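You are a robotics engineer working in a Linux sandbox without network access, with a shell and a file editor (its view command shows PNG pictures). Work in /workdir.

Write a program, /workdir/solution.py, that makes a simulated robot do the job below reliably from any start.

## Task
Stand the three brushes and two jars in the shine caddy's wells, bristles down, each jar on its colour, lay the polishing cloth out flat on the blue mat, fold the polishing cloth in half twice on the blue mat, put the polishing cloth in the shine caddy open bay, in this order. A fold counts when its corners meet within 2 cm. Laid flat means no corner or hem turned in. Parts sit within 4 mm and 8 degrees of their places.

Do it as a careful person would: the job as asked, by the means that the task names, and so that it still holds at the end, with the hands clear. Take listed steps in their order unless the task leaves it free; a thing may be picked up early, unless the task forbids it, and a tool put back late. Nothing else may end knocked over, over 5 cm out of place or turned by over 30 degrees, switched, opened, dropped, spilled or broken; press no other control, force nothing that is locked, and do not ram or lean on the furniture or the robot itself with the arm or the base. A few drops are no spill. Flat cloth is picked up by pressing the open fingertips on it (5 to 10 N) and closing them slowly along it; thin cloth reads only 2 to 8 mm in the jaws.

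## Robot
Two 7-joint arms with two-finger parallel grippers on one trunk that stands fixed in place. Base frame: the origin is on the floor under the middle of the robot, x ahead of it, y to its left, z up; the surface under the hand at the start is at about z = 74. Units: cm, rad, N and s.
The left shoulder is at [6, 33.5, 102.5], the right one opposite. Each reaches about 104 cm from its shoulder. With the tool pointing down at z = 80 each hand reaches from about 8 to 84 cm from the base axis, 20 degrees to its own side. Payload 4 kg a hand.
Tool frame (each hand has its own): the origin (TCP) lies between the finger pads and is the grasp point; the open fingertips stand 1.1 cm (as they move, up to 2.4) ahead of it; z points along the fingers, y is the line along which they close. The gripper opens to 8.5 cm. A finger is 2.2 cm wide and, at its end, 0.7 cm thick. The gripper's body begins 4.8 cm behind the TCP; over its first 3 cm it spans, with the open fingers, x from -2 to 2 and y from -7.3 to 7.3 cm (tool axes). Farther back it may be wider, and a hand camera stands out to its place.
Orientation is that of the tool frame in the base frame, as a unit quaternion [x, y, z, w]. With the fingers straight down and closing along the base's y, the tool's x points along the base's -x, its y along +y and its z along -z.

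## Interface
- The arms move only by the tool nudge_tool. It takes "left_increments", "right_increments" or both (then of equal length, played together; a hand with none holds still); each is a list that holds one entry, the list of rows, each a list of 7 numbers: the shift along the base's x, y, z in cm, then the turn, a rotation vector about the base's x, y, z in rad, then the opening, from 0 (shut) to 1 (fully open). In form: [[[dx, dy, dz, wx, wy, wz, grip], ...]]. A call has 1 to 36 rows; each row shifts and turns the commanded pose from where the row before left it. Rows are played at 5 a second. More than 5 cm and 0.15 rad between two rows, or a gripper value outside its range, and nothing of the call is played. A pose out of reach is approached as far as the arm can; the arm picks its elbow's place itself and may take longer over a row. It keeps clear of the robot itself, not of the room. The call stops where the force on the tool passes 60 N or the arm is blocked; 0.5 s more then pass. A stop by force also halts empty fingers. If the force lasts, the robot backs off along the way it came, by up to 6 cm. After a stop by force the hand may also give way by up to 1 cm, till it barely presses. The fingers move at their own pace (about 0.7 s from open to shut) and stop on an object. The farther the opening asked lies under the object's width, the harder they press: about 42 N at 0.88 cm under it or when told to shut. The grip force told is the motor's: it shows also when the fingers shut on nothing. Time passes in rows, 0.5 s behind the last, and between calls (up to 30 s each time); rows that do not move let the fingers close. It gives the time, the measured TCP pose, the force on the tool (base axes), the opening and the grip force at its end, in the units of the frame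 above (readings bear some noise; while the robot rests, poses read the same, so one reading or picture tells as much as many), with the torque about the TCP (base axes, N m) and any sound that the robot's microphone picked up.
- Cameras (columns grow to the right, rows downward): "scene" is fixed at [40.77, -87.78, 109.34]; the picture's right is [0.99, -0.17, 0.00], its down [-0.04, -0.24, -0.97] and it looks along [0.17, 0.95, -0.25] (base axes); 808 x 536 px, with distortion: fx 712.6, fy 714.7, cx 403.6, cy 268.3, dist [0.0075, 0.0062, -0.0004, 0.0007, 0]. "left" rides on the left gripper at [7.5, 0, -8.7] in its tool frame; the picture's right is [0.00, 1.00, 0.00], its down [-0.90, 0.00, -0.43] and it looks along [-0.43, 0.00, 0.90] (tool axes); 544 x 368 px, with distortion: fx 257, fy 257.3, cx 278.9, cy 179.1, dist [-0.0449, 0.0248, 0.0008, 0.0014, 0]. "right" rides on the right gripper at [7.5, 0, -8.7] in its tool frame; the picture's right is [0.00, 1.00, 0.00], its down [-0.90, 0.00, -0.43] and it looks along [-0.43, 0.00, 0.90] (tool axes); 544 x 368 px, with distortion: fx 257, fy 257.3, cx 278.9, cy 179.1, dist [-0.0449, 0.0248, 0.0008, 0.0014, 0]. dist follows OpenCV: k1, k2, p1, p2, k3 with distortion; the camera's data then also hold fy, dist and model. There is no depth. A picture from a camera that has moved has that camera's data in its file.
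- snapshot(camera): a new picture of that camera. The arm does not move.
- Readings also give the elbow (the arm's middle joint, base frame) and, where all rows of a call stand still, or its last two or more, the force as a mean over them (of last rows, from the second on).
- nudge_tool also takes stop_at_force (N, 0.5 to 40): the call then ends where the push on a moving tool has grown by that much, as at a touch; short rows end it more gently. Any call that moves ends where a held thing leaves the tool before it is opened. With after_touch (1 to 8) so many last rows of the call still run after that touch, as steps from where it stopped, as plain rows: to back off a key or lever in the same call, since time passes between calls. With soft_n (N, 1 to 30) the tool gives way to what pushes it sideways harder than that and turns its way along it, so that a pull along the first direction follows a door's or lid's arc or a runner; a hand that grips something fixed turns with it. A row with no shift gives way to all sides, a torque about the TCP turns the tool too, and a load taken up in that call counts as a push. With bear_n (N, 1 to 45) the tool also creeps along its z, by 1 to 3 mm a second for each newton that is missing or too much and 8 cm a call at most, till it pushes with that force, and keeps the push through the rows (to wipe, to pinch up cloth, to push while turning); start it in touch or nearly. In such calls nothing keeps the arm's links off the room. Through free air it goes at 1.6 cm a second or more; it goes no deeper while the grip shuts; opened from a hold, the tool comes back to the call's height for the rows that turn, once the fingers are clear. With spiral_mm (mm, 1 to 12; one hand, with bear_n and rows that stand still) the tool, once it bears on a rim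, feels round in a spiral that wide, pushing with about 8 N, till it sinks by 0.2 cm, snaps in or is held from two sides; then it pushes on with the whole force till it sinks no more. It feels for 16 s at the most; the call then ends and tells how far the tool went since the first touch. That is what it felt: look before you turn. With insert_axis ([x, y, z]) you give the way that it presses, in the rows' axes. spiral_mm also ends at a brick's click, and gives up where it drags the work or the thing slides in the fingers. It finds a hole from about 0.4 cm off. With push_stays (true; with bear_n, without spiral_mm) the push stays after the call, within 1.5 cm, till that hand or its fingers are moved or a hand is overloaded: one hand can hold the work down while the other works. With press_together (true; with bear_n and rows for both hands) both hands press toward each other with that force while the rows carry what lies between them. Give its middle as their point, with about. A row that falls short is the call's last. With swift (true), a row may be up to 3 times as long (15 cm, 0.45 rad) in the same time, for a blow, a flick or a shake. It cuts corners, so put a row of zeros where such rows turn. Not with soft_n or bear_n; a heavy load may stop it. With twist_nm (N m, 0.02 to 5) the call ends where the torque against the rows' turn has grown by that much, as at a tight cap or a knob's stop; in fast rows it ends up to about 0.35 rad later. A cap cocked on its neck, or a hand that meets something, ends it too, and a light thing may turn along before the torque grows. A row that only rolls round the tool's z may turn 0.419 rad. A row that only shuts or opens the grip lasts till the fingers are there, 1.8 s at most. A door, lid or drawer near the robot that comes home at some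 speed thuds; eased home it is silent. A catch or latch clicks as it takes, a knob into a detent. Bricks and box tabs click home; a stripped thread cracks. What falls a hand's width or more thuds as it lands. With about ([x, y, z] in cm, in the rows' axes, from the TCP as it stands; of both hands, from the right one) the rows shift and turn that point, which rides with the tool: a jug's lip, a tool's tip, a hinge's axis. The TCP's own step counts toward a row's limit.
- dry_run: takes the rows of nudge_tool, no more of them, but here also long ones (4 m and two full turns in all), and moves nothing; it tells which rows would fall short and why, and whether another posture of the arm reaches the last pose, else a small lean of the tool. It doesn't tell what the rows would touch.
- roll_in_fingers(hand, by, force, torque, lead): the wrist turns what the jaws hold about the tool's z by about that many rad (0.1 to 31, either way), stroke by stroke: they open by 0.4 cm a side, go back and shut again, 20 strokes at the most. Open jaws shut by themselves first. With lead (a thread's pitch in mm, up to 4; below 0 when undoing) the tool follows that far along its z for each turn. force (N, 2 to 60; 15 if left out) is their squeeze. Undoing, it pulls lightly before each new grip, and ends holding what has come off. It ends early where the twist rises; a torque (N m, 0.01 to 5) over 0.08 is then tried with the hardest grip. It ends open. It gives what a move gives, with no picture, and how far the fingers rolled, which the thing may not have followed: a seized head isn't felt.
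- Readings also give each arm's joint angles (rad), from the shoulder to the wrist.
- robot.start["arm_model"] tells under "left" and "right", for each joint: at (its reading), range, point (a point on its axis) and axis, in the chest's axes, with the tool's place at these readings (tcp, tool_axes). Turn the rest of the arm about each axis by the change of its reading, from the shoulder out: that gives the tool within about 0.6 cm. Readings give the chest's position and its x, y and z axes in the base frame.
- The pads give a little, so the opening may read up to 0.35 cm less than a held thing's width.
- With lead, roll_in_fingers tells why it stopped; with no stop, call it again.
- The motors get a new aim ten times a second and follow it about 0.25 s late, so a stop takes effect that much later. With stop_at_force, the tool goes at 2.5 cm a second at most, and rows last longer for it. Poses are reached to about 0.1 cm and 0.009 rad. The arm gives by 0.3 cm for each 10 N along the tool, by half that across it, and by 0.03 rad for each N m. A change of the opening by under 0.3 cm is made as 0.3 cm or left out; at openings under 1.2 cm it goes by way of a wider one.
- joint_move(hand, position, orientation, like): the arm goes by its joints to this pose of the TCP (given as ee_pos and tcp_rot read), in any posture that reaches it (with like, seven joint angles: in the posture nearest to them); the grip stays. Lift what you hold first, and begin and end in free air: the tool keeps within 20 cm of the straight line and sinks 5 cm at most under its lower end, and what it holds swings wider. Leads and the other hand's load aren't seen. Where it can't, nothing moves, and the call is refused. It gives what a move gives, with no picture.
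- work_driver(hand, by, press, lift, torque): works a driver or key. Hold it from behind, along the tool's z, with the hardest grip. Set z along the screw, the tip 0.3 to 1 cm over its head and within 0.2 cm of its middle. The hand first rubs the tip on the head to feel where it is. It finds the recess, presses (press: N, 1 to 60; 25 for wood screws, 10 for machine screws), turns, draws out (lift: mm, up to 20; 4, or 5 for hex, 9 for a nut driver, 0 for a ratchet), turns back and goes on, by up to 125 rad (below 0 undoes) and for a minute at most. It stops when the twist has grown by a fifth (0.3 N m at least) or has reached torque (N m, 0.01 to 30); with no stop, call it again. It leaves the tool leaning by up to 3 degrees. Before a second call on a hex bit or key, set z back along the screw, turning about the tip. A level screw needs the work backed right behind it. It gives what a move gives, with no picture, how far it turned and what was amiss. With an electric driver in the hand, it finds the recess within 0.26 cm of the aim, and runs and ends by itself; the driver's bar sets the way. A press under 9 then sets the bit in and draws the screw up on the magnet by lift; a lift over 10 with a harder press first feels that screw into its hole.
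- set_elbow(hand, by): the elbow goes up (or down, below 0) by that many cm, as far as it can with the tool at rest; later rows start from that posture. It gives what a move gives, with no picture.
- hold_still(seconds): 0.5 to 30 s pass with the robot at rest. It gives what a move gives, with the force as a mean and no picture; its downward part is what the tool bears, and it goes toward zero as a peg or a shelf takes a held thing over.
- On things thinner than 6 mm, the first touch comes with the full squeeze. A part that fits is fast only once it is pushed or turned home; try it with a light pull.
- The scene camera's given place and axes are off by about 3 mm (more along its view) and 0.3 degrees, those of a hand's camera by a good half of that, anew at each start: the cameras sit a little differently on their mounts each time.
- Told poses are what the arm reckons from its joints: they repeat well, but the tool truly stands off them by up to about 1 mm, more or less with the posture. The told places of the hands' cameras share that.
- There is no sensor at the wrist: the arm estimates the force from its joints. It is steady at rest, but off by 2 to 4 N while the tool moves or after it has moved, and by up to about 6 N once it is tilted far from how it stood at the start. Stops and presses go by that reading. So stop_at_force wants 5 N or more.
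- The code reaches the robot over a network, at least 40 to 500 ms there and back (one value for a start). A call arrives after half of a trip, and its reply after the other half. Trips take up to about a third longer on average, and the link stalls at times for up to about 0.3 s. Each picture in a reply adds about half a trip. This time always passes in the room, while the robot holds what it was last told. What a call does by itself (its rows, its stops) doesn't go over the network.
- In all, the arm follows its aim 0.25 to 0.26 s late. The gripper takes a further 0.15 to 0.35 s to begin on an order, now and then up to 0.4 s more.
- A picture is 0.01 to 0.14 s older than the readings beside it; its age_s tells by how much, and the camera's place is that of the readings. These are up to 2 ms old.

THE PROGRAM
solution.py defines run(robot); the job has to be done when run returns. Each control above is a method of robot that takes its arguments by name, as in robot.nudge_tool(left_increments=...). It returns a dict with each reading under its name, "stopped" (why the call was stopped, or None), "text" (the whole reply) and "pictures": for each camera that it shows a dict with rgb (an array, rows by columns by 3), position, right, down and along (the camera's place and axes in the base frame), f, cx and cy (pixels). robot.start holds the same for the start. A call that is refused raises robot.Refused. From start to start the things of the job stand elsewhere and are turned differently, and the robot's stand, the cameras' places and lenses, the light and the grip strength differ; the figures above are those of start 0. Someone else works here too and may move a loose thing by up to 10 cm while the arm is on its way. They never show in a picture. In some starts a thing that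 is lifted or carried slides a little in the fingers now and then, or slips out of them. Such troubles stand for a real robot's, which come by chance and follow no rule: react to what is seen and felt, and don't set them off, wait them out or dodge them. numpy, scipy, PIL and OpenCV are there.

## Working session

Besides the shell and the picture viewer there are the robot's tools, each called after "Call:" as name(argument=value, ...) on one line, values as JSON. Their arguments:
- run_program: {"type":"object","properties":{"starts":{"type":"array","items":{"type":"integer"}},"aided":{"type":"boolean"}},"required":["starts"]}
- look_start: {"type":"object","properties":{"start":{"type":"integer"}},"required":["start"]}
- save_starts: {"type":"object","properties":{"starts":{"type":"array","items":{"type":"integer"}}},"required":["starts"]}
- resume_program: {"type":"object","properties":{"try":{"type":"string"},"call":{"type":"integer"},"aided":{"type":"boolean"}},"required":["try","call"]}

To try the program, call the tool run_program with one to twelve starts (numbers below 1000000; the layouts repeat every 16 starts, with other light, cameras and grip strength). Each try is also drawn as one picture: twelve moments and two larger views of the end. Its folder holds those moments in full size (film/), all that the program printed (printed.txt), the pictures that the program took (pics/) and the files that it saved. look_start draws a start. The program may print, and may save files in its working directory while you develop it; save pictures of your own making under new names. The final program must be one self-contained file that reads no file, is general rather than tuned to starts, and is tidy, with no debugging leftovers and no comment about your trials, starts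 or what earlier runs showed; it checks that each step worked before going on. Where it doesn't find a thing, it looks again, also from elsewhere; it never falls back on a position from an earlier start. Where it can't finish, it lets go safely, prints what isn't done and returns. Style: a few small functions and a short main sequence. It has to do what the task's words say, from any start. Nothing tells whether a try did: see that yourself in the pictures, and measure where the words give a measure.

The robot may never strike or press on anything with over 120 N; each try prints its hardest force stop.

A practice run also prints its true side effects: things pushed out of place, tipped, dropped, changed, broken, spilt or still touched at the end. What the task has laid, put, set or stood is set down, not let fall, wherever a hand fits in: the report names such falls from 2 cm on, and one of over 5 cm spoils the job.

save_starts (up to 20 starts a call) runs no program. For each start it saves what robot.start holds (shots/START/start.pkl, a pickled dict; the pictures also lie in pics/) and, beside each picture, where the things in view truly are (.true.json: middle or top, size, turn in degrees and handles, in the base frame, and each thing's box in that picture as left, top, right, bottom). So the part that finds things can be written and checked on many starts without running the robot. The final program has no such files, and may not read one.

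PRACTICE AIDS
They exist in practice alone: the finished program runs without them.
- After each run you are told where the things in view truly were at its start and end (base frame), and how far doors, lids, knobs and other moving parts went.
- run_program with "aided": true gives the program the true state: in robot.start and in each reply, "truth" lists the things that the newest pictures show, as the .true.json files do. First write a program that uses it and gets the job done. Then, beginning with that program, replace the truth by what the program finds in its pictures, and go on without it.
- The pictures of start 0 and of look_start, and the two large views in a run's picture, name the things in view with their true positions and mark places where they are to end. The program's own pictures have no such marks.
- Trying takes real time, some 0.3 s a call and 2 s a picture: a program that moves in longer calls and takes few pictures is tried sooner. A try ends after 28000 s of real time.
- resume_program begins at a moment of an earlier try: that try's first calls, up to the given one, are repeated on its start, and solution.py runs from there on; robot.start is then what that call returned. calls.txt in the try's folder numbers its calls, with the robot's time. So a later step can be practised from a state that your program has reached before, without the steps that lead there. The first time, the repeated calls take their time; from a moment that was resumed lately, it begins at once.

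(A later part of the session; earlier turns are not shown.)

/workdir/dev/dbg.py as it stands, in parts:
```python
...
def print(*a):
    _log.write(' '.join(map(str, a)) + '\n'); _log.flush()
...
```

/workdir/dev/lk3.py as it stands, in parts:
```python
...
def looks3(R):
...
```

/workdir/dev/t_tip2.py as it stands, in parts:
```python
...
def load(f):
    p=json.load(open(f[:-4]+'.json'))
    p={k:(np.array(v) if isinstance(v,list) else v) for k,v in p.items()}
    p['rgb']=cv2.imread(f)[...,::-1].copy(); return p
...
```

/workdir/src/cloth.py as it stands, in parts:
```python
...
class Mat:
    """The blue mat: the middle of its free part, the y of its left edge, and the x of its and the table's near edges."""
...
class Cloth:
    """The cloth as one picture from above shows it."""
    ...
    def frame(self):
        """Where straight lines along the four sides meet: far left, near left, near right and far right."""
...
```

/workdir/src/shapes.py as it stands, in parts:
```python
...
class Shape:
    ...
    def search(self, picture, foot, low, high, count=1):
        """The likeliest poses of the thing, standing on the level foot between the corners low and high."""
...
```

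View /workdir/runs/108_start109/film.png

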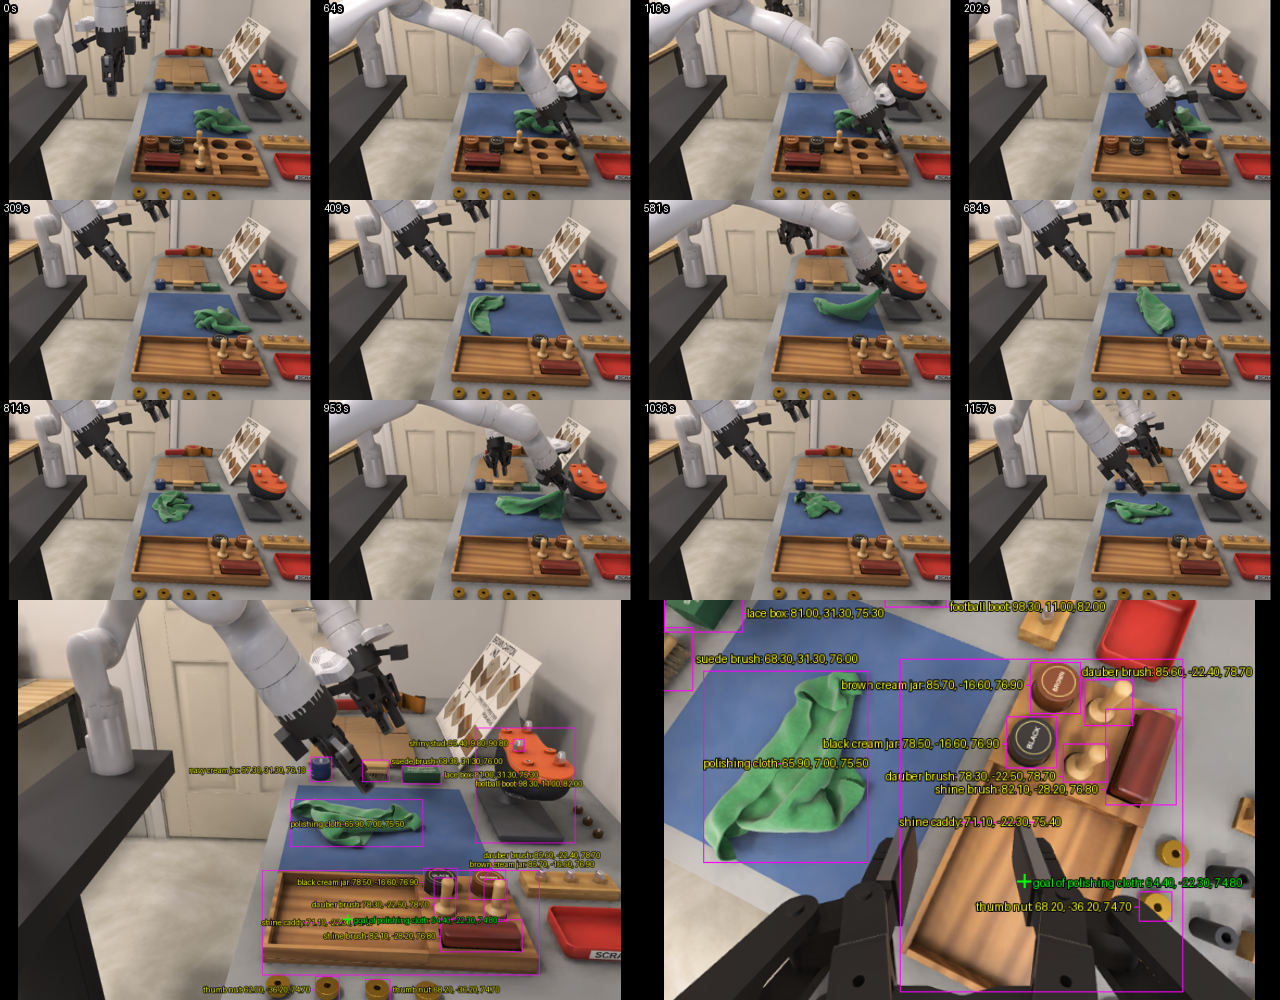

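```bash
cd /workdir; grep -E '^\[(150|151|162|163|168|171|172|179|180|181|182)\]' runs/108_start109/log.txt | cut -c1-260; echo; grep -l -E ', 74\.0\]|, 73\.[0-9]\]' runs/10[0-8]*/log.txt | head -40; for f in $(ls runs/10[0-8]*/log.txt); do n=$(grep -E '^## look' $f | python3 -c "
import sys,re,ast
n=0
for l in sys.stdin:
    m=re.search(r'(\[\[.*\]\])',l)
    if m:
        c=ast.literal_eval(m.group(1))
        n+=any(p[2]<74.05 and p[0]>53 and p[0]<89 for p in c)
print(n)"); [ "$n" != 0 ] && echo $f $n; done; grep -c 'arm was blocked' runs/10[0-8]*/log.txt | grep -v ':0'
```

```text
[150] t=320.9/422 STOP l p=[73.0, 5.41, 76.89] a=[-5, 18, 0] f=[-0.7, 0.3, 1.2] gap=3.16 e=[37, 13, 122] q=[0.6, 1.1, 0.3, 1.1, -0.3, 0.7, -0.2]
[151] t=327.0/444 l p=[72.96, 5.44, 76.95] a=[-5, 18, 0] f=[-0.7, -0.5, 4.2] gap=0.55 e=[37, 13, 122] q=[0.6, 1.1, 0.3, 1.1, -0.3, 0.7, -0.2]
[162] t=352.4/530 STOP r p=[72.01, 5.3, 76.77] a=[25, 18, 0] f=[0.3, -1.8, 2.5] gap=3.16 e=[36, -8, 118] q=[0.7, 1.2, 0.5, 0.9, -0.6, 0.9, 0.2]
[163] t=354.3/539 r p=[72.04, 5.41, 76.83] a=[25, 18, 0] f=[0.6, -1.5, 5.0] gap=0.2 e=[36, -8, 118] q=[0.7, 1.2, 0.5, 0.9, -0.6, 0.9, 0.2]
[168] t=370.5/606 l p=[56.23, 24.65, 78.96] a=[-25, 45, 0] f=[1.5, 1.2, 0.9] gap=0.23 e=[34, 58, 121] q=[-0.7, 1.1, -1.0, 2.3, -0.4, -0.8, 1.3] r p=[56.08, -8.62, 78.75] a=[25, 45, 0] f=[1.7, 0.0, -0.1] gap=0.16 e=[40, -35, 127] q=[-0.0, 1.0, -0.7, 2.2, -0.5, 
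[171] t=372.9/614 r p=[56.1, -8.66, 78.76] a=[25, 45, 0] f=[-0.4, -2.1, -0.7] gap=4.49 e=[41, -35, 126] q=[-0.0, 1.0, -0.7, 2.2, -0.5, -0.8, 0.8]
[172] t=374.7/619 r p=[50.55, -14.9, 92.54] a=[25, 45, 0] f=[-0.2, -0.8, 0.4] gap=4.49 e=[22, -39, 141] q=[-0.3, 0.4, -0.8, 2.4, -0.6, -0.4, 0.8]
[179] t=388.9/665 STOP r p=[74.95, 14.14, 76.86] a=[20, 38, 0] f=[-0.4, -0.6, 0.8] gap=3.2 e=[35, -6, 118] q=[0.8, 1.2, 0.2, 1.0, 0.1, 0.4, -0.4]
[180] t=390.8/671 r p=[74.9, 14.29, 76.9] a=[20, 39, 0] f=[1.2, -0.5, 4.6] gap=0.16 e=[34, -6, 118] q=[0.8, 1.2, 0.2, 1.0, 0.1, 0.4, -0.5]
[181] t=391.8/676 r p=[74.96, 14.18, 77.32] a=[20, 38, 0] f=[-0.2, -0.9, 1.1] gap=0.16 e=[34, -6, 118] q=[0.8, 1.2, 0.2, 1.0, 0.1, 0.4, -0.5]
[182] t=393.4/685 STOP l p=[56.72, 24.22, 86.67] a=[-24, 45, 0] f=[-0.2, -0.1, 1.1] gap=0.23 e=[29, 54, 131] q=[-0.7, 0.8, -1.1, 2.3, -0.7, -0.5, 1.3] r p=[74.2, 13.01, 85.2] a=[21, 38, 0] f=[-0.8, -1.7, 1.0] gap=0.0 e=[33, -9, 124] q=[0.8, 1.0, 0.2, 1.0, 0.1,

runs/102_start11/log.txt
runs/103_start33/log.txt
runs/103_start34/log.txt
runs/103_start37/log.txt
runs/103_start40/log.txt
runs/103_start41/log.txt
runs/103_start43/log.txt
runs/107_start44/log.txt
runs/107_start45/log.txt
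runs/107_start46/log.txt
runs/107_start47/log.txt
runs/107_start48/log.txt
runs/107_start49/log.txt
runs/107_start50/log.txt
runs/107_start51/log.txt
runs/107_start52/log.txt
runs/107_start53/log.txt
runs/107_start54/log.txt
runs/107_start55/log.txt
runs/108_start108/log.txt
runs/108_start109/log.txt
runs/108_start110/log.txt
runs/108_start111/log.txt
runs/108_start112/log.txt
runs/108_start113/log.txt
runs/108_start114/log.txt
runs/108_start115/log.txt
runs/108_start116/log.txt
runs/108_start117/log.txt
runs/108_start118/log.txt
runs/108_start119/log.txt
runs/108_start109/log.txt 15
runs/108_start109/log.txt:13
```

```bash
cd /workdir; for s in 119 111 115 114 110; do echo "== $s"; grep -E '^## (look|flat\?|STEP|overhang|juts|w |meet|lower)' runs/108_start$s/log.txt | awk '/STEP pat/{n=NR} {a[NR]=$0} END{for(i=n;i<=NR;i++)print a[i]}' | cut -c1-200; done
```

```text
== 119
## STEP pat
## flat? [69.2  2.8] [32.5 25.3 31.4 23.8] [0.2 0.2 1.8 0.1] 0.3 779
## look {} [[84.6, -11.1, 74.5], [53.0, -8.8, 75.9], [52.4, 15.0, 74.6], [84.9, 14.3, 74.7]] open 1.0 top 75.9 edges [31.7 23.8 32.5 25.4]
## flat? [68.6  2. ] [32.2 25.2 32.5 25.6] [0.2 0.1 0.9 0.2] 0.2 822
## flat? [68.6  2. ] [32.2 25.2 32.5 25.6] [0.2 0.1 0.9 0.2] 0.2 822
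## STEP flat
## overhang [-3.5 -3.2] [-3.85 -3.33]
## overhang [0.73 1.53] [0.64 1.06]
## overhang [1.7  1.72] [1.78 1.39]
## w 0.16 0.16 juts [1.7 1.5] sides [ 14.3 -11.1]
## meet gripped [[79.5, -11.7, 74.9], [50.0, -9.0, 76.0], [47.6, 13.9, 76.3], [79.7, 13.3, 74.7]] open 0.97
## juts [1.9 2.4] sides [19.6 -5.6]
## meet half 10=7.1 32=5.3 [[47.0, -5.9, 73.3], [51.5, -3.2, 78.1], [49.2, 19.7, 78.5], [47.0, 19.4, 73.7]] open 0.5
## meet down 10=4.4 32=2.6 [[46.9, -5.8, 72.9], [48.5, -3.6, 76.3], [47.0, 19.4, 76.3], [47.0, 19.4, 73.7]] open 0.49
## STEP fold_across
## meet folded 10=3.7 32=0.9 [[46.8, -5.9, 73.2], [48.0, -3.3, 75.5], [46.8, 19.8, 74.5], [47.0, 19.4, 73.7]] open 0.5
## w 8.52 0.24 juts [2.  1.7] sides [19.8 -6. ]
## meet gripped 10=3.7 32=0.5 [[46.8, -5.9, 73.2], [48.0, -3.3, 75.5], [47.3, 19.5, 76.4], [47.4, 19.0, 76.3]] open 0.49
## w [0.36]
## meet pinched 10=3.8 32=0.5 [[46.9, -5.8, 73.3], [48.3, -3.1, 75.5], [47.3, 19.6, 76.4], [47.5, 19.1, 76.3]] open 0.47
## meet top 10=3.7 32=0.3 [[46.9, -5.9, 73.3], [48.2, -3.2, 75.5], [48.3, 7.4, 84.5], [48.2, 7.4, 84.2]] open 0.3
## lower -5.899999999999999 -6.199999999999996
## meet down2 10=3.1 20=3.7 21=3.1 30=3.8 31=3.1 32=0.1 [[46.9, -5.9, 73.4], [48.4, -3.7, 74.9], [47.7, -5.8, 77.0], [47.8, -5.8, 77.1]] open 0.24
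## STEP fold_sideways
## meet folded 10=2.6 20=1.9 21=2.8 30=2.4 31=2.6 32=0.8 [[47.0, -5.9, 73.2], [47.6, -4.0, 74.8], [47.4, -6.8, 74.8], [47.8, -6.5, 75.4]] open 0.26
## w 0.43 0.36 juts [2.1 1.7] sides [ 6.  -6.8]
## meet gripped 10=2.3 20=0.9 21=3.0 30=0.7 31=2.4 32=0.7 [[47.9, -5.7, 76.4], [49.0, -3.7, 76.2], [48.2, -6.6, 76.4], [48.5, -6.0, 76.4]] open 0.25
## meet hang 10=2.3 20=0.9 21=3.1 30=0.7 31=2.4 32=0.7 [[69.3, -0.1, 95.7], [69.7, 1.9, 94.6], [69.4, -1.0, 95.5], [69.6, -0.4, 95.1]] open 0.06
## meet laid 10=2.3 20=0.9 21=3.0 30=0.8 31=2.3 32=0.8 [[56.0, 0.0, 76.9], [56.6, 2.0, 76.0], [56.2, -0.9, 76.8], [56.5, -0.3, 76.4]] open 0.24
## meet rest 10=2.2 20=1.0 21=3.0 30=0.9 31=2.6 32=0.8 [[55.7, 0.1, 76.9], [56.3, 1.9, 75.8], [55.8, -0.9, 76.7], [56.4, -0.4, 76.9]] open 0.24
## w 0.43 0.32
## meet hang 10=2.4 20=1.1 21=3.1 30=0.8 31=2.6 32=0.4 [[71.6, -32.2, 96.7], [72.1, -30.3, 95.4], [71.8, -33.2, 96.3], [71.9, -32.8, 96.2]] open 0.07
## meet laid 10=2.3 20=1.1 21=3.0 30=0.8 31=2.5 32=0.5 [[58.3, -32.3, 78.7], [59.0, -30.4, 77.6], [58.5, -33.3, 78.4], [58.7, -32.8, 78.3]] open 0.24
## meet bay 10=2.4 20=1.4 21=2.9 30=1.6 31=2.4 32=0.9 [[56.4, -32.8, 75.2], [57.9, -30.9, 75.4], [57.4, -33.8, 75.2], [57.8, -33.3, 75.8]] open 0.27
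## STEP done
== 111
## STEP pat
## flat? [70.3 12.6] [32.9 25.5 32.5 24.9] [0.5 1.7 0.4 0.3] 0.1 817
## look {} [[87.0, 24.2, 74.2], [55.9, 24.4, 74.2], [53.2, 0.3, 74.6], [85.4, -1.3, 74.4]] open 1.0 top 75.2 edges [31.1 24.3 32.2 25.6]
## flat? [70.3 12.3] [32.9 25.5 32.6 25.8] [0.5 1.1 0.1 0.1] 0.2 840
## flat? [70.3 12.3] [32.9 25.5 32.6 25.8] [0.5 1.1 0.1 0.1] 0.2 840
## STEP flat
## overhang [-5.5 -4.5] [-5.7  -4.51]
## overhang [1.3  1.39] [1.17 0.66]
## overhang [1.2  1.43] [1.11 0.8 ]
## overhang [1.8  1.86] [1.49 0.69]
## w 0.16 0.21 juts [1.8 0.9] sides [24.4 -1.5]
## meet gripped [[79.5, 24.0, 74.2], [48.9, 23.0, 76.0], [47.2, 0.9, 76.4], [79.0, -1.1, 74.5]] open 0.97
## juts [2.25 1.15] sides [23.  -3.5]
## meet half 10=5.5 32=5.2 [[46.7, 22.8, 74.1], [50.3, 22.6, 78.2], [48.8, 0.5, 78.7], [47.8, -2.5, 74.6]] open 0.51
## juts [2.1 1.3] sides [23.6 -2.9]
## meet half 10=5.3 32=5.1 [[46.9, 23.5, 74.1], [50.2, 22.6, 78.1], [48.8, 0.6, 78.7], [47.4, -1.9, 74.5]] open 0.51
## juts [2.05 1.45] sides [24.1 -2.4]
## meet half 10=5.4 32=4.9 [[46.9, 24.0, 74.1], [50.2, 22.6, 78.2], [48.8, 0.5, 78.7], [47.0, -1.3, 74.5]] open 0.51
## meet down 10=2.7 32=2.6 [[46.9, 24.0, 74.1], [48.1, 22.5, 76.0], [47.0, 0.4, 76.5], [47.0, -1.3, 74.5]] open 0.49
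## STEP fold_across
## meet folded 10=2.1 32=1.4 [[47.0, 24.0, 73.7], [48.4, 22.5, 74.2], [46.8, -0.6, 75.2], [47.0, -1.4, 74.1]] open 0.49
## w 8.51 0.23 juts [1.8 1.9] sides [24.1 -1.9]
## meet gripped 10=2.0 32=1.4 [[47.6, 23.9, 76.3], [48.6, 22.2, 76.1], [46.8, -0.5, 75.2], [47.0, -1.4, 74.1]] open 0.49
## w [0.21]
## meet pinched 10=1.8 32=1.2 [[47.6, 23.8, 76.3], [48.5, 22.2, 76.1], [46.9, -0.6, 75.2], [47.0, -1.3, 74.2]] open 0.48
## meet top 10=2.1 32=1.3 [[48.5, 11.7, 84.6], [48.4, 11.7, 82.5], [47.0, -1.4, 75.1], [47.3, -2.0, 74.0]] open 0.31
## lower -1.6999999999999993 -2.1999999999999993
## meet down2 10=2.4 20=2.3 21=2.5 30=3.2 31=3.3 32=1.2 [[47.8, -2.2, 77.1], [48.5, -0.1, 76.3], [47.0, -1.6, 75.0], [47.3, -2.1, 73.9]] open 0.25
## STEP fold_sideways
## meet folded 10=1.7 20=0.4 21=1.7 30=1.1 31=2.0 32=0.9 [[47.4, -2.1, 74.8], [48.3, -0.7, 74.8], [47.1, -1.9, 74.6], [47.3, -2.1, 73.7]] open 0.26
## w 0.48 0.39 juts [2.6 1.9] sides [10.9 -2.4]
## meet gripped 10=1.5 20=0.3 21=1.7 30=0.3 31=1.7 32=0.0 [[48.0, -1.8, 76.6], [48.9, -0.6, 76.3], [47.8, -1.9, 76.4], [47.8, -1.9, 76.4]] open 0.24
## meet hang 10=1.5 20=0.4 21=1.7 30=0.6 31=1.8 32=0.2 [[69.7, 9.0, 95.5], [69.9, 10.2, 94.7], [69.5, 8.9, 95.8], [69.3, 9.0, 95.9]] open 0.05
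## meet laid 10=1.5 20=0.3 21=1.7 30=0.4 31=1.8 32=0.2 [[56.3, 9.1, 76.9], [56.7, 10.2, 76.0], [56.1, 8.9, 77.0], [56.0, 9.0, 77.1]] open 0.23
## meet rest 10=1.4 20=0.4 21=1.7 30=0.9 31=1.9 32=0.6 [[56.6, 8.9, 76.8], [56.9, 10.1, 76.1], [56.3, 8.9, 77.1], [55.7, 9.0, 77.0]] open 0.25
## w 0.44 0.39
## meet hang 10=1.5 20=0.4 21=1.7 30=0.6 31=1.8 32=0.3 [[68.8, -24.7, 96.3], [69.0, -23.5, 95.5], [68.6, -24.8, 96.6], [68.4, -24.6, 96.8]] open 0.07
## meet laid 10=1.4 20=0.4 21=1.7 30=0.6 31=1.7 32=0.3 [[55.4, -24.9, 78.4], [55.8, -23.7, 77.7], [55.2, -25.0, 78.7], [55.0, -24.8, 78.8]] open 0.23
## meet bay 10=1.5 20=0.5 21=2.0 30=1.8 31=2.7 32=1.4 [[54.0, -25.2, 75.9], [54.9, -24.0, 75.7], [53.6, -25.5, 75.8], [52.4, -25.0, 75.2]] open 0.26
## STEP done
== 115
## STEP pat
## flat? [70.2 12.2] [32.8 25.7 32.  25.6] [0.1 0.4 0.6 0.8] 0.4 823
## look {} [[52.6, 0.2, 74.2], [84.6, -1.0, 74.2], [85.8, 24.3, 74.9], [53.2, 26.0, 74.8]] open 1.0 top 75.2 edges [32.  25.3 32.6 25.8]
## flat? [69.4 12.6] [32.9 25.9 32.9 25.8] [0.1 0.2 0.2 0.8] 0.2 847
## flat? [69.4 12.6] [32.9 25.9 32.9 25.8] [0.1 0.2 0.2 0.8] 0.2 847
## STEP flat
## overhang [-4.3 -3.9] [-4.39 -3.83]
## overhang [1.6 1.3] [1.87 1.15]
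## overhang [1.9  2.02] [2.06 0.67]
## w 0.15 0.24 juts [1.9 0.8] sides [26.  0.]
## meet gripped [[48.3, 0.4, 76.0], [78.2, -1.0, 74.2], [79.5, 24.0, 74.9], [47.6, 24.9, 76.3]] open 0.97
## juts [2.05 1.4 ] sides [22.4 -3.8]
## meet half 10=4.4 32=6.0 [[49.8, -1.4, 78.2], [48.0, -3.2, 74.6], [47.1, 21.8, 73.1], [48.9, 23.2, 78.7]] open 0.51
## juts [2.1  1.65] sides [22.9 -3.3]
## meet half 10=4.5 32=5.9 [[49.9, -1.4, 78.2], [47.6, -2.7, 74.5], [47.2, 22.4, 73.1], [48.9, 23.3, 78.7]] open 0.51
## meet down 10=1.6 32=3.4 [[48.0, -2.8, 76.0], [47.6, -2.7, 74.5], [47.1, 22.4, 73.1], [46.8, 21.9, 76.5]] open 0.48
## STEP fold_across
## meet folded 10=0.7 32=1.2 [[47.6, -3.2, 74.0], [47.8, -2.9, 73.4], [47.2, 22.5, 73.0], [46.1, 22.2, 73.5]] open 0.49
## w 8.52 0.24 juts [2.7 1.2] sides [22.9 -3.2]
## meet gripped 10=0.6 32=1.2 [[47.6, -3.1, 73.9], [47.8, -2.9, 73.4], [47.5, 22.2, 76.3], [46.5, 21.6, 76.7]] open 0.49
## w [0.24]
## meet pinched 10=0.6 32=1.2 [[47.6, -2.9, 74.0], [47.8, -2.8, 73.4], [47.5, 22.2, 76.3], [46.5, 21.6, 76.7]] open 0.49
## meet top 10=0.6 32=1.3 [[47.7, -3.0, 74.0], [47.8, -2.9, 73.4], [48.9, 10.3, 84.4], [47.6, 10.1, 84.2]] open 0.3
## lower -2.899999999999995 -2.9999999999999964
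## meet down2 10=0.5 20=3.4 21=3.8 30=3.3 31=3.8 32=1.4 [[47.7, -3.1, 74.0], [47.8, -2.9, 73.5], [48.8, -3.1, 77.2], [47.7, -2.2, 77.2]] open 0.25
## STEP fold_sideways
## meet folded 10=0.4 20=2.7 21=2.8 30=1.6 31=1.9 32=1.4 [[47.8, -3.1, 73.3], [48.0, -2.8, 73.1], [48.5, -2.7, 75.9], [47.6, -3.0, 74.9]] open 0.26
## w 0.51 0.39 juts [2.2 1.5] sides [ 9.8 -3.2]
## meet gripped 10=0.5 20=1.2 21=0.7 30=0.3 31=0.4 32=1.0 [[47.9, -2.9, 76.5], [48.3, -2.6, 76.3], [49.0, -2.4, 76.4], [48.1, -2.7, 76.6]] open 0.25
## meet hang 10=0.4 20=1.4 21=1.0 30=0.4 31=0.2 32=1.0 [[69.7, 9.0, 96.0], [69.7, 9.3, 95.7], [70.1, 9.5, 94.8], [69.9, 9.2, 95.7]] open 0.06
## meet laid 10=0.5 20=1.4 21=0.9 30=0.3 31=0.3 32=1.1 [[56.3, 9.0, 77.3], [56.4, 9.3, 76.9], [57.0, 9.4, 76.2], [56.5, 9.1, 77.1]] open 0.24
## meet rest 10=0.5 20=1.5 21=1.3 30=0.5 31=0.4 32=1.1 [[55.8, 8.9, 77.1], [55.9, 9.2, 76.7], [57.2, 9.3, 76.7], [56.2, 9.1, 77.0]] open 0.25
## w 0.48 0.39
## meet hang 10=0.5 20=1.2 21=0.8 30=0.4 31=0.2 32=0.9 [[72.2, -22.9, 97.1], [72.2, -22.6, 96.7], [72.6, -22.7, 96.0], [72.3, -22.7, 96.8]] open 0.06
## meet laid 10=0.6 20=1.2 21=0.8 30=0.4 31=0.2 32=0.8 [[58.7, -23.1, 79.1], [58.8, -22.7, 78.7], [59.4, -22.8, 78.2], [58.9, -22.9, 78.8]] open 0.24
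## meet bay 10=0.6 20=2.2 21=2.3 30=1.2 31=1.4 32=1.1 [[56.5, -23.5, 75.1], [56.5, -22.9, 74.9], [58.3, -22.9, 76.3], [57.5, -23.4, 75.7]] open 0.27
## STEP done
== 114
## STEP pat
## flat? [71.5  2.3] [31.3 24.3 32.8 25.8] [0.8 0.  0.6 0.4] 0.2 799
## look {} [[56.3, 14.0, 74.7], [88.1, 15.8, 74.4], [90.4, -9.6, 74.4], [58.3, -11.1, 75.5]] open 0.99 top 75.5 edges [31.9 25.5 32.2 25.2]
## STEP centre
## flat? [73.5  1.9] [32.5 25.7 32.5 25.8] [0.7 0.1 0.6 0.3] 0.3 834
## look {} [[53.9, 14.7, 74.8], [86.0, 16.5, 74.6], [88.2, -8.5, 74.4], [56.4, -10.3, 75.5]] open 0.99 top 75.5 edges [32.2 25.1 31.9 25.1]
## flat? [71.3  2.7] [32.6 25.6 32.5 25.2] [0.4 0.1 0.4 0.4] 0.2 827
## flat? [71.3  2.7] [32.6 25.6 32.5 25.2] [0.4 0.1 0.4 0.4] 0.2 827
## STEP flat
## overhang [-5.3 -6.9] [-5.25 -7.17]
## overhang [1.1 1.5] [0.93 1.51]
## overhang [1.6 1.8] [1.59 1.83]
## w 0.15 0.15 juts [1.6 1.8] sides [16.4 -9.2]
## meet gripped [[47.8, 16.4, 76.1], [79.4, 16.0, 74.5], [79.6, -9.1, 74.4], [48.4, -7.8, 76.2]] open 0.98
## juts [1.8 1.5] sides [19.4 -6.3]
## meet half 10=5.0 32=5.4 [[49.2, 19.9, 78.4], [47.0, 19.3, 73.9], [47.3, -6.1, 73.9], [49.9, -4.4, 78.3]] open 0.51
## meet down 10=2.2 32=2.6 [[47.1, 19.4, 76.2], [47.0, 19.3, 74.0], [47.2, -6.1, 73.9], [47.9, -5.0, 76.1]] open 0.49
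## STEP fold_across
## meet folded 10=0.8 32=1.7 [[46.9, 19.5, 74.7], [47.0, 19.3, 73.9], [47.2, -6.1, 73.9], [47.8, -4.8, 74.9]] open 0.49
## w 8.48 0.24 juts [1.9 1.7] sides [19.5 -6.4]
## meet gripped 10=0.4 32=1.7 [[47.4, 19.5, 76.4], [47.5, 19.1, 76.3], [47.2, -6.1, 73.9], [47.8, -4.8, 74.9]] open 0.48
## w [0.27]
## meet pinched 10=0.4 32=1.9 [[47.4, 19.5, 76.4], [47.5, 19.1, 76.3], [47.2, -6.1, 73.9], [47.8, -4.7, 75.0]] open 0.48
## meet top 10=0.2 32=1.7 [[48.7, 6.9, 84.6], [48.6, 7.0, 84.5], [47.3, -6.5, 73.9], [47.8, -5.2, 74.9]] open 0.31
## lower -6.499999999999993 -6.599999999999994
## meet down2 10=0.1 20=3.2 21=3.3 30=2.6 31=2.7 32=1.7 [[48.0, -6.8, 77.0], [48.1, -6.8, 77.1], [47.3, -6.5, 73.9], [47.9, -5.2, 74.9]] open 0.24
## STEP fold_sideways
## meet folded 10=0.7 20=1.4 21=1.9 30=1.9 31=1.9 32=1.8 [[47.5, -7.2, 74.5], [47.9, -7.1, 75.1], [47.5, -6.5, 73.3], [47.9, -5.3, 74.6]] open 0.25
## w 0.77 0.36 juts [2.3 1.7] sides [ 5.7 -7.3]
## meet gripped 10=0.5 20=0.5 21=0.8 30=2.1 31=1.8 32=1.7 [[48.5, -6.8, 76.3], [49.0, -6.6, 76.3], [48.3, -6.3, 76.3], [49.0, -4.8, 76.1]] open 0.24
## meet hang 10=0.5 20=0.6 21=0.9 30=2.1 31=1.8 32=1.8 [[69.7, -1.1, 95.1], [69.9, -0.9, 94.7], [69.6, -0.6, 95.5], [69.8, 0.9, 94.5]] open 0.06
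## meet laid 10=0.5 20=0.6 21=0.9 30=2.1 31=1.8 32=1.7 [[56.5, -1.1, 76.4], [56.8, -0.9, 76.0], [56.3, -0.6, 76.7], [56.7, 0.9, 75.9]] open 0.23
## meet rest 10=0.7 20=0.7 21=1.2 30=2.1 31=1.8 32=1.8 [[56.1, -1.3, 76.4], [56.8, -1.1, 76.3], [55.7, -0.7, 76.6], [56.6, 0.7, 76.0]] open 0.24
## w 0.44 0.44
## meet hang 10=0.5 20=0.7 21=0.9 30=2.2 31=1.8 32=1.8 [[72.1, -33.7, 95.7], [72.3, -33.4, 95.4], [71.9, -33.1, 96.1], [72.2, -31.6, 95.2]] open 0.07
## meet laid 10=0.4 20=0.7 21=0.8 30=2.2 31=1.9 32=1.8 [[58.8, -33.6, 77.8], [59.1, -33.4, 77.6], [58.6, -33.0, 78.1], [59.1, -31.5, 77.3]] open 0.24
## meet bay 10=0.7 20=1.4 21=1.9 30=2.0 31=1.8 32=1.9 [[57.9, -34.0, 75.9], [58.4, -33.8, 76.3], [56.8, -33.2, 75.5], [58.1, -32.0, 76.2]] open 0.27
## STEP done
== 110
## STEP pat
## flat? [70.8  0.4] [32.4 25.3 32.1 25.7] [1.1 0.1 0.3 0.4] 0.2 818
## look {} [[53.1, 14.6, 74.5], [84.7, 8.7, 75.2], [80.5, -15.8, 74.5], [51.2, -10.1, 74.2]] open 0.96 top 76.0 edges [32.2 24.9 29.9 24.8]
## STEP centre
## flat? [67.2 -0.3] [33.5 24.8 30.8 25.6] [0.5 1.  1.  0.2] 0.5 797
## look {} [[56.3, 17.4, 74.5], [88.2, 11.3, 75.0], [83.6, -13.0, 74.6], [52.6, -7.2, 74.2]] open 0.98 top 75.1 edges [32.5 24.7 31.5 24.9]
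## flat? [70.4  2.6] [32.8 25.4 31.5 25.8] [1.  0.5 0.2 0. ] 0.2 818
## flat? [70.4  2.6] [32.8 25.4 31.5 25.8] [1.  0.5 0.2 0. ] 0.2 818
## STEP flat
## overhang [-7.4  -2.39] [-7.59 -3.87]
## overhang [ 1.5  -0.05] [ 1.88 -0.62]
## overhang [1.9  1.54] [2.13 1.19]
## w 0.16 0.16 juts [1.9 1.2] sides [ 13.3 -12.1]
## meet gripped [[47.4, 12.7, 76.2], [79.0, 13.1, 75.2], [79.6, -11.8, 74.4], [48.3, -11.8, 76.2]] open 0.97
## juts [2.25 1.4 ] sides [19.4 -6.4]
## meet half 10=6.3 32=5.5 [[48.9, 19.6, 78.6], [47.1, 18.7, 72.6], [47.1, -6.3, 73.8], [49.7, -4.8, 78.4]] open 0.5
## juts [2.  1.9] sides [20.1 -5.5]
## meet half 10=5.8 32=5.9 [[48.9, 19.6, 78.6], [47.0, 19.6, 73.1], [46.7, -5.4, 73.5], [49.9, -4.8, 78.4]] open 0.52
## meet down 10=3.2 32=2.8 [[46.9, 19.4, 76.3], [47.0, 19.6, 73.1], [46.7, -5.4, 73.5], [47.2, -5.0, 76.2]] open 0.51
## STEP fold_across
## meet folded 10=2.2 32=0.8 [[46.9, 19.8, 75.3], [47.0, 19.7, 73.1], [46.8, -5.4, 73.2], [47.4, -5.1, 73.7]] open 0.51
## w 8.53 0.24 juts [2.1 2.2] sides [20.4 -5.3]
## meet gripped 10=0.1 32=1.0 [[47.3, 19.7, 76.4], [47.2, 19.6, 76.4], [46.7, -5.4, 73.2], [47.4, -5.1, 73.8]] open 0.51
## w [0.84]
## meet pinched 10=0.1 32=0.9 [[47.3, 19.7, 76.4], [47.2, 19.6, 76.4], [46.8, -5.2, 73.5], [47.5, -4.9, 74.0]] open 0.5
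## meet top 10=0.2 32=0.9 [[48.0, 7.9, 84.1], [48.0, 8.0, 84.3], [46.9, -5.5, 73.5], [47.6, -5.1, 74.0]] open 0.31
## lower -5.399999999999999 -6.199999999999996
## meet down2 10=0.4 20=3.5 21=3.7 30=2.9 31=3.2 32=0.8 [[47.5, -5.0, 76.9], [47.5, -5.3, 77.2], [46.9, -5.4, 73.5], [47.5, -5.2, 74.0]] open 0.23
## STEP fold_sideways
## meet folded 10=1.2 20=0.9 21=2.1 30=0.9 31=1.7 32=0.8 [[46.9, -5.7, 74.3], [47.0, -5.5, 75.5], [46.9, -5.4, 73.4], [47.5, -5.2, 73.9]] open 0.26
## w 0.41 0.43 juts [2.3 2.1] sides [ 6.6 -5.8]
## meet gripped 10=0.3 20=0.5 21=0.4 30=0.7 31=0.5 32=0.3 [[47.4, -5.3, 76.6], [47.7, -5.2, 76.7], [47.9, -5.2, 76.4], [48.0, -4.9, 76.4]] open 0.25
## meet hang 10=0.4 20=0.5 21=0.3 30=0.6 31=0.3 32=0.3 [[69.6, -0.5, 96.4], [69.8, -0.4, 96.1], [69.5, -0.3, 96.0], [69.7, -0.1, 96.0]] open 0.07
## meet laid 10=0.4 20=0.4 21=0.2 30=0.6 31=0.4 32=0.2 [[56.2, -0.5, 77.7], [56.4, -0.4, 77.4], [56.2, -0.3, 77.3], [56.3, -0.1, 77.2]] open 0.23
## meet rest 10=1.1 20=0.5 21=1.4 30=0.7 31=1.3 32=0.4 [[55.8, -0.6, 77.5], [56.8, -0.4, 77.8], [55.6, -0.4, 77.1], [55.9, -0.2, 76.9]] open 0.24
## w 0.41 0.51
## meet hang 10=0.2 20=0.5 21=0.3 30=0.7 31=0.5 32=0.3 [[72.2, -33.1, 97.0], [72.3, -33.0, 96.8], [72.1, -32.9, 96.6], [72.2, -32.7, 96.4]] open 0.07
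## meet laid 10=0.4 20=0.4 21=0.4 30=0.8 31=0.6 32=0.4 [[58.6, -33.1, 79.0], [58.9, -33.0, 78.8], [58.6, -32.9, 78.6], [58.8, -32.6, 78.4]] open 0.23
## meet bay 10=1.2 20=1.1 21=1.9 30=0.8 31=1.4 32=1.0 [[57.1, -33.7, 75.6], [57.5, -33.1, 76.5], [56.4, -33.2, 74.9], [57.4, -33.1, 75.1]] open 0.26
## STEP done
```

```bash
cd /workdir; cat dev/lk3.py; cat dev/lk4.py; ls runs/108_start119/ runs/108_start119/pics | head -30
```

```text
"""python3 dev/lk3.py run cols size starts minopen: plan views of all looks."""
exec(open('/workdir/dev/data.py').read())
exec(''.join(open('src/'+n+'.py').read() for n in 'motion vision shapes parts cloth'.split()))
def looks3(R):
    lines=open(R+'/log.txt').read().split('\n'); out=[]; last=None; step=''; k=-1
    files=sorted([x for x in glob.glob(R+'/pics/*_left.png') if '000_' not in x],key=lambda x:int(os.path.basename(x).split('_')[0]))
    for l in lines:
        m=re.match(r'\[(\d+)\] snap (left)',l)
        if m: last=int(m.group(1)); k+=1
        m=re.match(r'## mat \[\s*(\S+)\s+(\S+)\s*\] (\S+)',l)
        if m: mat=([float(m.group(1)),float(m.group(2))],float(m.group(3)))
        if l.startswith('## STEP'): step=l.split()[2]
        if l.startswith('## look'):
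            c=np.array(ast.literal_eval(re.search(r'\[\[.*\]\]',l).group(0))) if '[[' in l else np.zeros((0,3))
            o=float(re.search(r'open (\S+)',l).group(1)) if '[[' in l else 1
            out.append((f"{R.split('start')[-1]} {last} {o} {step}",files[k],c,o,mat,step))
    return out
if __name__=='__main__':
    ims=[];names=[]
    for R in sorted(glob.glob('runs/'+sys.argv[1]+'*')):
        if sys.argv[4]!='all' and R.split('start')[-1] not in sys.argv[4].split(','): continue
        for n,f,c,o,mat,step in looks3(R):
            if o>=float(sys.argv[5]) and re.fullmatch(sys.argv[6] if len(sys.argv)>6 else '.*',step):
                ims.append(plan_view(Cloth(load(f),Mat(*mat,52.3,48.75)),c,int(sys.argv[3]))); names.append(n)
    mont(ims,int(sys.argv[2]),'v/a.png',1.0,names)
"""plan views of the last left picture before each line matching a regex: run regex cols size span"""
exec(open('/workdir/dev/data.py').read())
exec(''.join(open('src/'+n+'.py').read() for n in 'motion vision shapes parts cloth'.split()))
ims=[];names=[]
for R in sorted(glob.glob('runs/'+sys.argv[1]+'*')):
    files=sorted([x for x in glob.glob(R+'/pics/*_left.png') if '000_' not in x],key=lambda x:int(os.path.basename(x).split('_')[0])); k=-1
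    for l in open(R+'/log.txt'):
        if re.match(r'\[(\d+)\] snap left',l): k+=1
        m=re.match(r'## mat \[\s*(\S+)\s+(\S+)\s*\] (\S+)',l)
        if m: mat=([float(m.group(1)),float(m.group(2))],float(m.group(3)))
        if re.match(sys.argv[2],l):
            c=np.array(ast.literal_eval(re.search(r'\[\[.*\]\]',l).group(0))) if l.startswith('## meet') else np.zeros((0,3))
            ims.append(plan_view(Cloth(load(files[k]),Mat(*mat,52.3,48.75)),c,int(sys.argv[4]),float(sys.argv[5]))); names.append(R.split('start')[-1])
mont(ims,int(sys.argv[3]),'v/a.png',1.0,names)
runs/108_start119/:
calls.txt
film
film.png
log.txt
pics
printed.txt
solution.py

runs/108_start119/pics:
000_left.json
000_left.png
000_right.json
000_right.png
000_scene.json
000_scene.png
005_left.json
005_left.png
007_left.json
007_left.png
009_right.json
009_right.png
017_right.json
017_right.png
019_right.json
019_right.png
021_right.json
021_right.png
024_right.json
024_right.png
```

```bash
cd /workdir; cat > dev/t_corn.py <<'E'
"""true corner deviations at each accepted flat state, and what became of them"""
import sys; sys.argv=sys.argv[:1]+['x']
exec(open('/workdir/dev/lk3.py').read().split("if __name__")[0])
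for R in sorted(glob.glob('runs/103*')+glob.glob('runs/107*')+glob.glob('runs/108*')):
    L=looks3(R); lines=open(R+'/log.txt').read().split('\n'); k=-1
    for i,l in enumerate(lines):
        if l.startswith('## look'): k+=1
        if l.startswith('## STEP flat'):
            n,f,c,o,mat,step=L[k]
            if not len(c): continue
            cl=Cloth(load(f),Mat(*mat,52.3,48.75)); fr=cl.frame()
            idx=[np.argmin(np.linalg.norm(c[:,:2]-p,axis=1)) for p in fr]
            d=c[idx,:2]-fr; sg=np.sign(fr.mean(0)-fr)
            flat=c[idx,2]<74.45
            out=[]
            for m in lines[i+1:]:
                if m.startswith('## STEP flat'): break
                mm=re.match(r'## meet (folded|rest|bay) ',m)
                if mm and '[[' in m:
                    cc=np.array(ast.literal_eval(re.search(r'\[\[.*\]\]',m).group(0)))[idx]
                    if not out: out.append('f1 %.1f/%.1f'%(np.linalg.norm(cc[0]-cc[1]),np.linalg.norm(cc[2]-cc[3])))
                    else:
                        D=np.linalg.norm(cc[:,None]-cc,axis=2); D2=np.linalg.norm(cc[:,None,:2]-cc[:,:2],axis=2)
                        a,b=np.unravel_index(D.argmax(),D.shape)
                        out.append('%s %.1f(%.1f)%s'%(mm.group(1)[0],D.max(),D2.max(),['FL','NL','NR','FR'][a]+['FL','NL','NR','FR'][b] if D.max()>1.75 else ''))
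            dv=d*sg
            print(R[-3:].strip('t'),' '.join('%s %4.1f %4.1f %3.1f|'%(nm,*dv[j],c[idx[j],2]-74.2) for j,nm in enumerate(['FL','NL','NR','FR'])),*out)
E
python3 dev/t_corn.py
```

```text
34 FL  0.4  0.0 0.1| NL -0.1  0.6 0.0| NR  0.1 -0.5 0.2| FR  0.6  0.0 1.0|
37 FL  0.8  0.8 0.0| NL -0.3  1.1 0.2| NR -0.1 -1.0 0.0| FR  0.6 -0.8 1.0|
38 FL  0.4  0.2 1.1| NL  0.1  0.0 0.0| NR -0.5  0.1 0.0| FR  0.5 -0.2 0.5|
40 FL  0.3 -0.1 0.0| NL  0.2  1.1 1.5| NR -0.4  0.5 0.1| FR  0.6  0.1 0.2|
41 FL  0.0 -0.0 0.0| NL -0.4 -0.4 0.8| NR -0.4  0.2 0.5| FR  1.1  0.8 1.0|
42 FL  0.1  0.1 0.0| NL  0.2  0.5 0.6| NR  0.0 -0.4 0.3| FR  0.7 -0.2 0.1|
43 FL  0.7  0.3 0.0| NL  0.0 -0.1 0.4| NR  0.4  0.3 1.1| FR -0.2 -0.0 0.5|
44 FL  0.1 -0.2 0.3| NL -0.2 -0.2 0.2| NR -0.2 -0.3 0.7| FR  0.6  0.3 0.8|
44 FL -0.1  0.7 0.1| NL  1.0  0.3 0.0| NR -0.3  1.2 1.0| FR  0.1  0.6 1.3| f1 1.7/1.9 f 3.0(3.0)FLFR
44 FL  0.2  0.6 1.3| NL -0.4  0.1 1.1| NR -0.0 -0.3 0.0| FR  0.9  0.1 1.0| f1 2.0/1.2 f 2.5(1.6)FLFR r 1.8(0.9)FLFR b 1.6(0.9)
45 FL  0.3  0.2 0.1| NL -0.4  0.1 0.6| NR -0.5 -0.4 0.0| FR  0.4 -0.1 1.0| f1 0.7/0.8 f 1.4(1.3) r 2.0(1.2)FLNR b 1.7(1.6)
46 FL  0.2 -0.0 0.0| NL -0.3  0.1 0.6| NR -0.5 -0.1 0.0| FR  0.3 -0.2 0.2| f1 0.7/0.4 f 1.1(1.0)
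47 FL  0.9  0.0 0.1| NL -0.6  0.0 0.2| NR  0.3  0.5 1.0| FR  0.1 -0.3 0.0| f1 1.4/1.7 f 2.4(2.4)FLNR r 3.4(2.9)FLNR b 3.2(3.2)FLNR
48 FL  0.2  0.4 0.3| NL  0.1  0.2 0.8| NR -0.0  0.9 1.3| FR -0.0  0.1 0.7| f1 0.4/1.5 f 1.6(1.2) r 1.4(1.0) b 1.2(1.2)
49 FL  0.1 -0.0 0.0| NL -0.5  0.2 0.2| NR -0.2  0.7 1.2| FR  0.1  0.2 0.0| f1 0.4/1.0 f 1.1(1.0) r 1.3(0.8) b 1.2(1.0)
50 FL  0.7  0.2 0.7| NL -0.2  0.3 0.2| NR -0.1 -0.2 1.2| FR  0.3  0.3 0.0| f1 0.8/1.8 f 4.1(3.4)NLNR
50 FL  1.8  0.8 1.2| NL -0.4  0.3 0.5| NR  0.4 -0.3 0.0| FR  0.2  0.1 0.7| f1 2.0/0.8 f 3.8(2.9)FLFR r 3.0(2.9)FLFR b 8.5(8.5)FLFR
50 FL  0.9  0.2 0.4| NL -0.6  0.4 0.5| NR  0.3  0.9 1.3| FR  0.4 -0.1 0.0| f1 0.7/2.3 f 2.2(2.1)NRFR r 2.1(1.7)NLNR b 2.0(2.0)NRFR
51 FL  0.3  0.1 0.4| NL  0.2  0.4 0.6| NR  0.3  0.1 0.5| FR  0.4 -0.1 0.6| f1 0.8/1.5 f 2.4(1.1)FLFR r 1.0(0.9) b 1.8(1.5)FLFR
52 FL -0.0 -0.0 0.1| NL  0.2  0.4 1.3| NR  0.1  0.4 0.6| FR  0.2  0.3 0.2| f1 1.2/1.0 f 1.3(1.3) r 1.7(0.8) b 1.1(1.1)
54 FL  0.4  0.5 0.8| NL -0.3  0.2 0.0| NR  0.5  0.1 0.1| FR  0.2 -0.1 0.6| f1 0.7/1.7 f 2.8(2.6)NLNR r 2.8(1.8)FLNR b 2.6(2.5)FLNR
55 FL  1.3  0.5 1.5| NL -0.2 -0.2 0.2| NR  0.5  0.6 1.4| FR  0.1 -0.5 1.1| f1 1.5/1.4 f 2.5(2.0)FLFR r 1.9(1.6)FLNR b 2.1(1.6)FLFR
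108 FL  0.4  0.4 0.0| NL -0.5 -0.0 0.0| NR -0.3  0.7 1.4| FR  0.1  0.1 0.0| f1 0.1/1.5 f 1.1(0.4) r 0.7(0.5) b 1.3(1.1)
110 FL  0.8  1.3 0.8| NL -0.3  0.7 0.3| NR -0.3 -0.1 0.0| FR  0.3 -0.3 0.4| f1 2.2/0.8 f 2.1(0.8)FLFR r 1.4(1.2) b 1.9(1.1)FLFR
111 FL  0.3 -0.2 0.0| NL  0.2  0.4 0.0| NR  0.3  0.3 0.0| FR  0.5  0.1 0.3|
111 FL  0.4  0.3 0.0| NL  1.4  1.4 0.0| NR -0.1 -0.1 0.4| FR  0.5  0.1 0.2| f1 2.1/1.4 f 2.0(1.7)NLFR r 1.9(1.6)NLFR b 2.7(2.7)NLFR
112 FL  0.0  0.3 0.2| NL -0.3  0.1 0.8| NR -0.2  0.3 0.0| FR  0.0 -0.1 0.3| f1 1.6/0.9 f 1.5(1.2) r 1.4(1.4) b 1.6(1.6)
113 FL -0.2  0.5 0.5| NL -0.4 -0.0 0.3| NR -0.2  0.4 1.2| FR  0.1 -0.1 0.7| f1 1.0/1.5 f 1.1(1.1) r 1.1(1.0) b 1.2(1.1)
114 FL  0.7 -0.2 0.4| NL -0.2 -0.1 0.6| NR  0.4  0.6 1.3| FR  0.2  0.4 0.2| f1 0.8/1.7 f 1.9(1.9)NLNR r 2.1(2.1)NLNR b 2.0(2.0)NLNR
115 FL  0.4  0.4 0.7| NL -0.2  0.1 0.6| NR -0.2 -0.0 0.0| FR  1.1  0.1 0.0| f1 1.2/0.7 f 2.8(0.9)FLFR r 1.5(1.5) b 2.3(1.9)FLFR
116 FL -0.1  0.3 0.3| NL -0.1  0.1 0.0| NR -0.4  0.2 0.2| FR -0.0  0.2 0.9| f1 1.1/0.9
117 FL  0.3  0.3 0.4| NL -0.2  0.3 0.6| NR -0.2 -0.1 0.0| FR  0.3 -0.4 0.3| f1 1.2/1.2 f 2.0(0.7)FLFR r 1.2(1.0) b 1.5(0.7)
118 FL  0.6  0.7 0.0| NL -0.2  0.2 0.0| NR -0.2 -0.3 0.1| FR  0.4 -0.6 0.8| f1 0.6/0.9 f 1.3(0.9) r 1.1(1.1) b 1.2(1.2)
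119 FL  0.1  0.3 0.5| NL -0.4  0.0 0.4| NR  0.7  1.4 1.7| FR  0.2 -0.1 0.3| f1 0.9/3.7 f 2.8(2.8)NLNR r 3.0(2.8)NLNR b 2.9(2.9)NLNR
```

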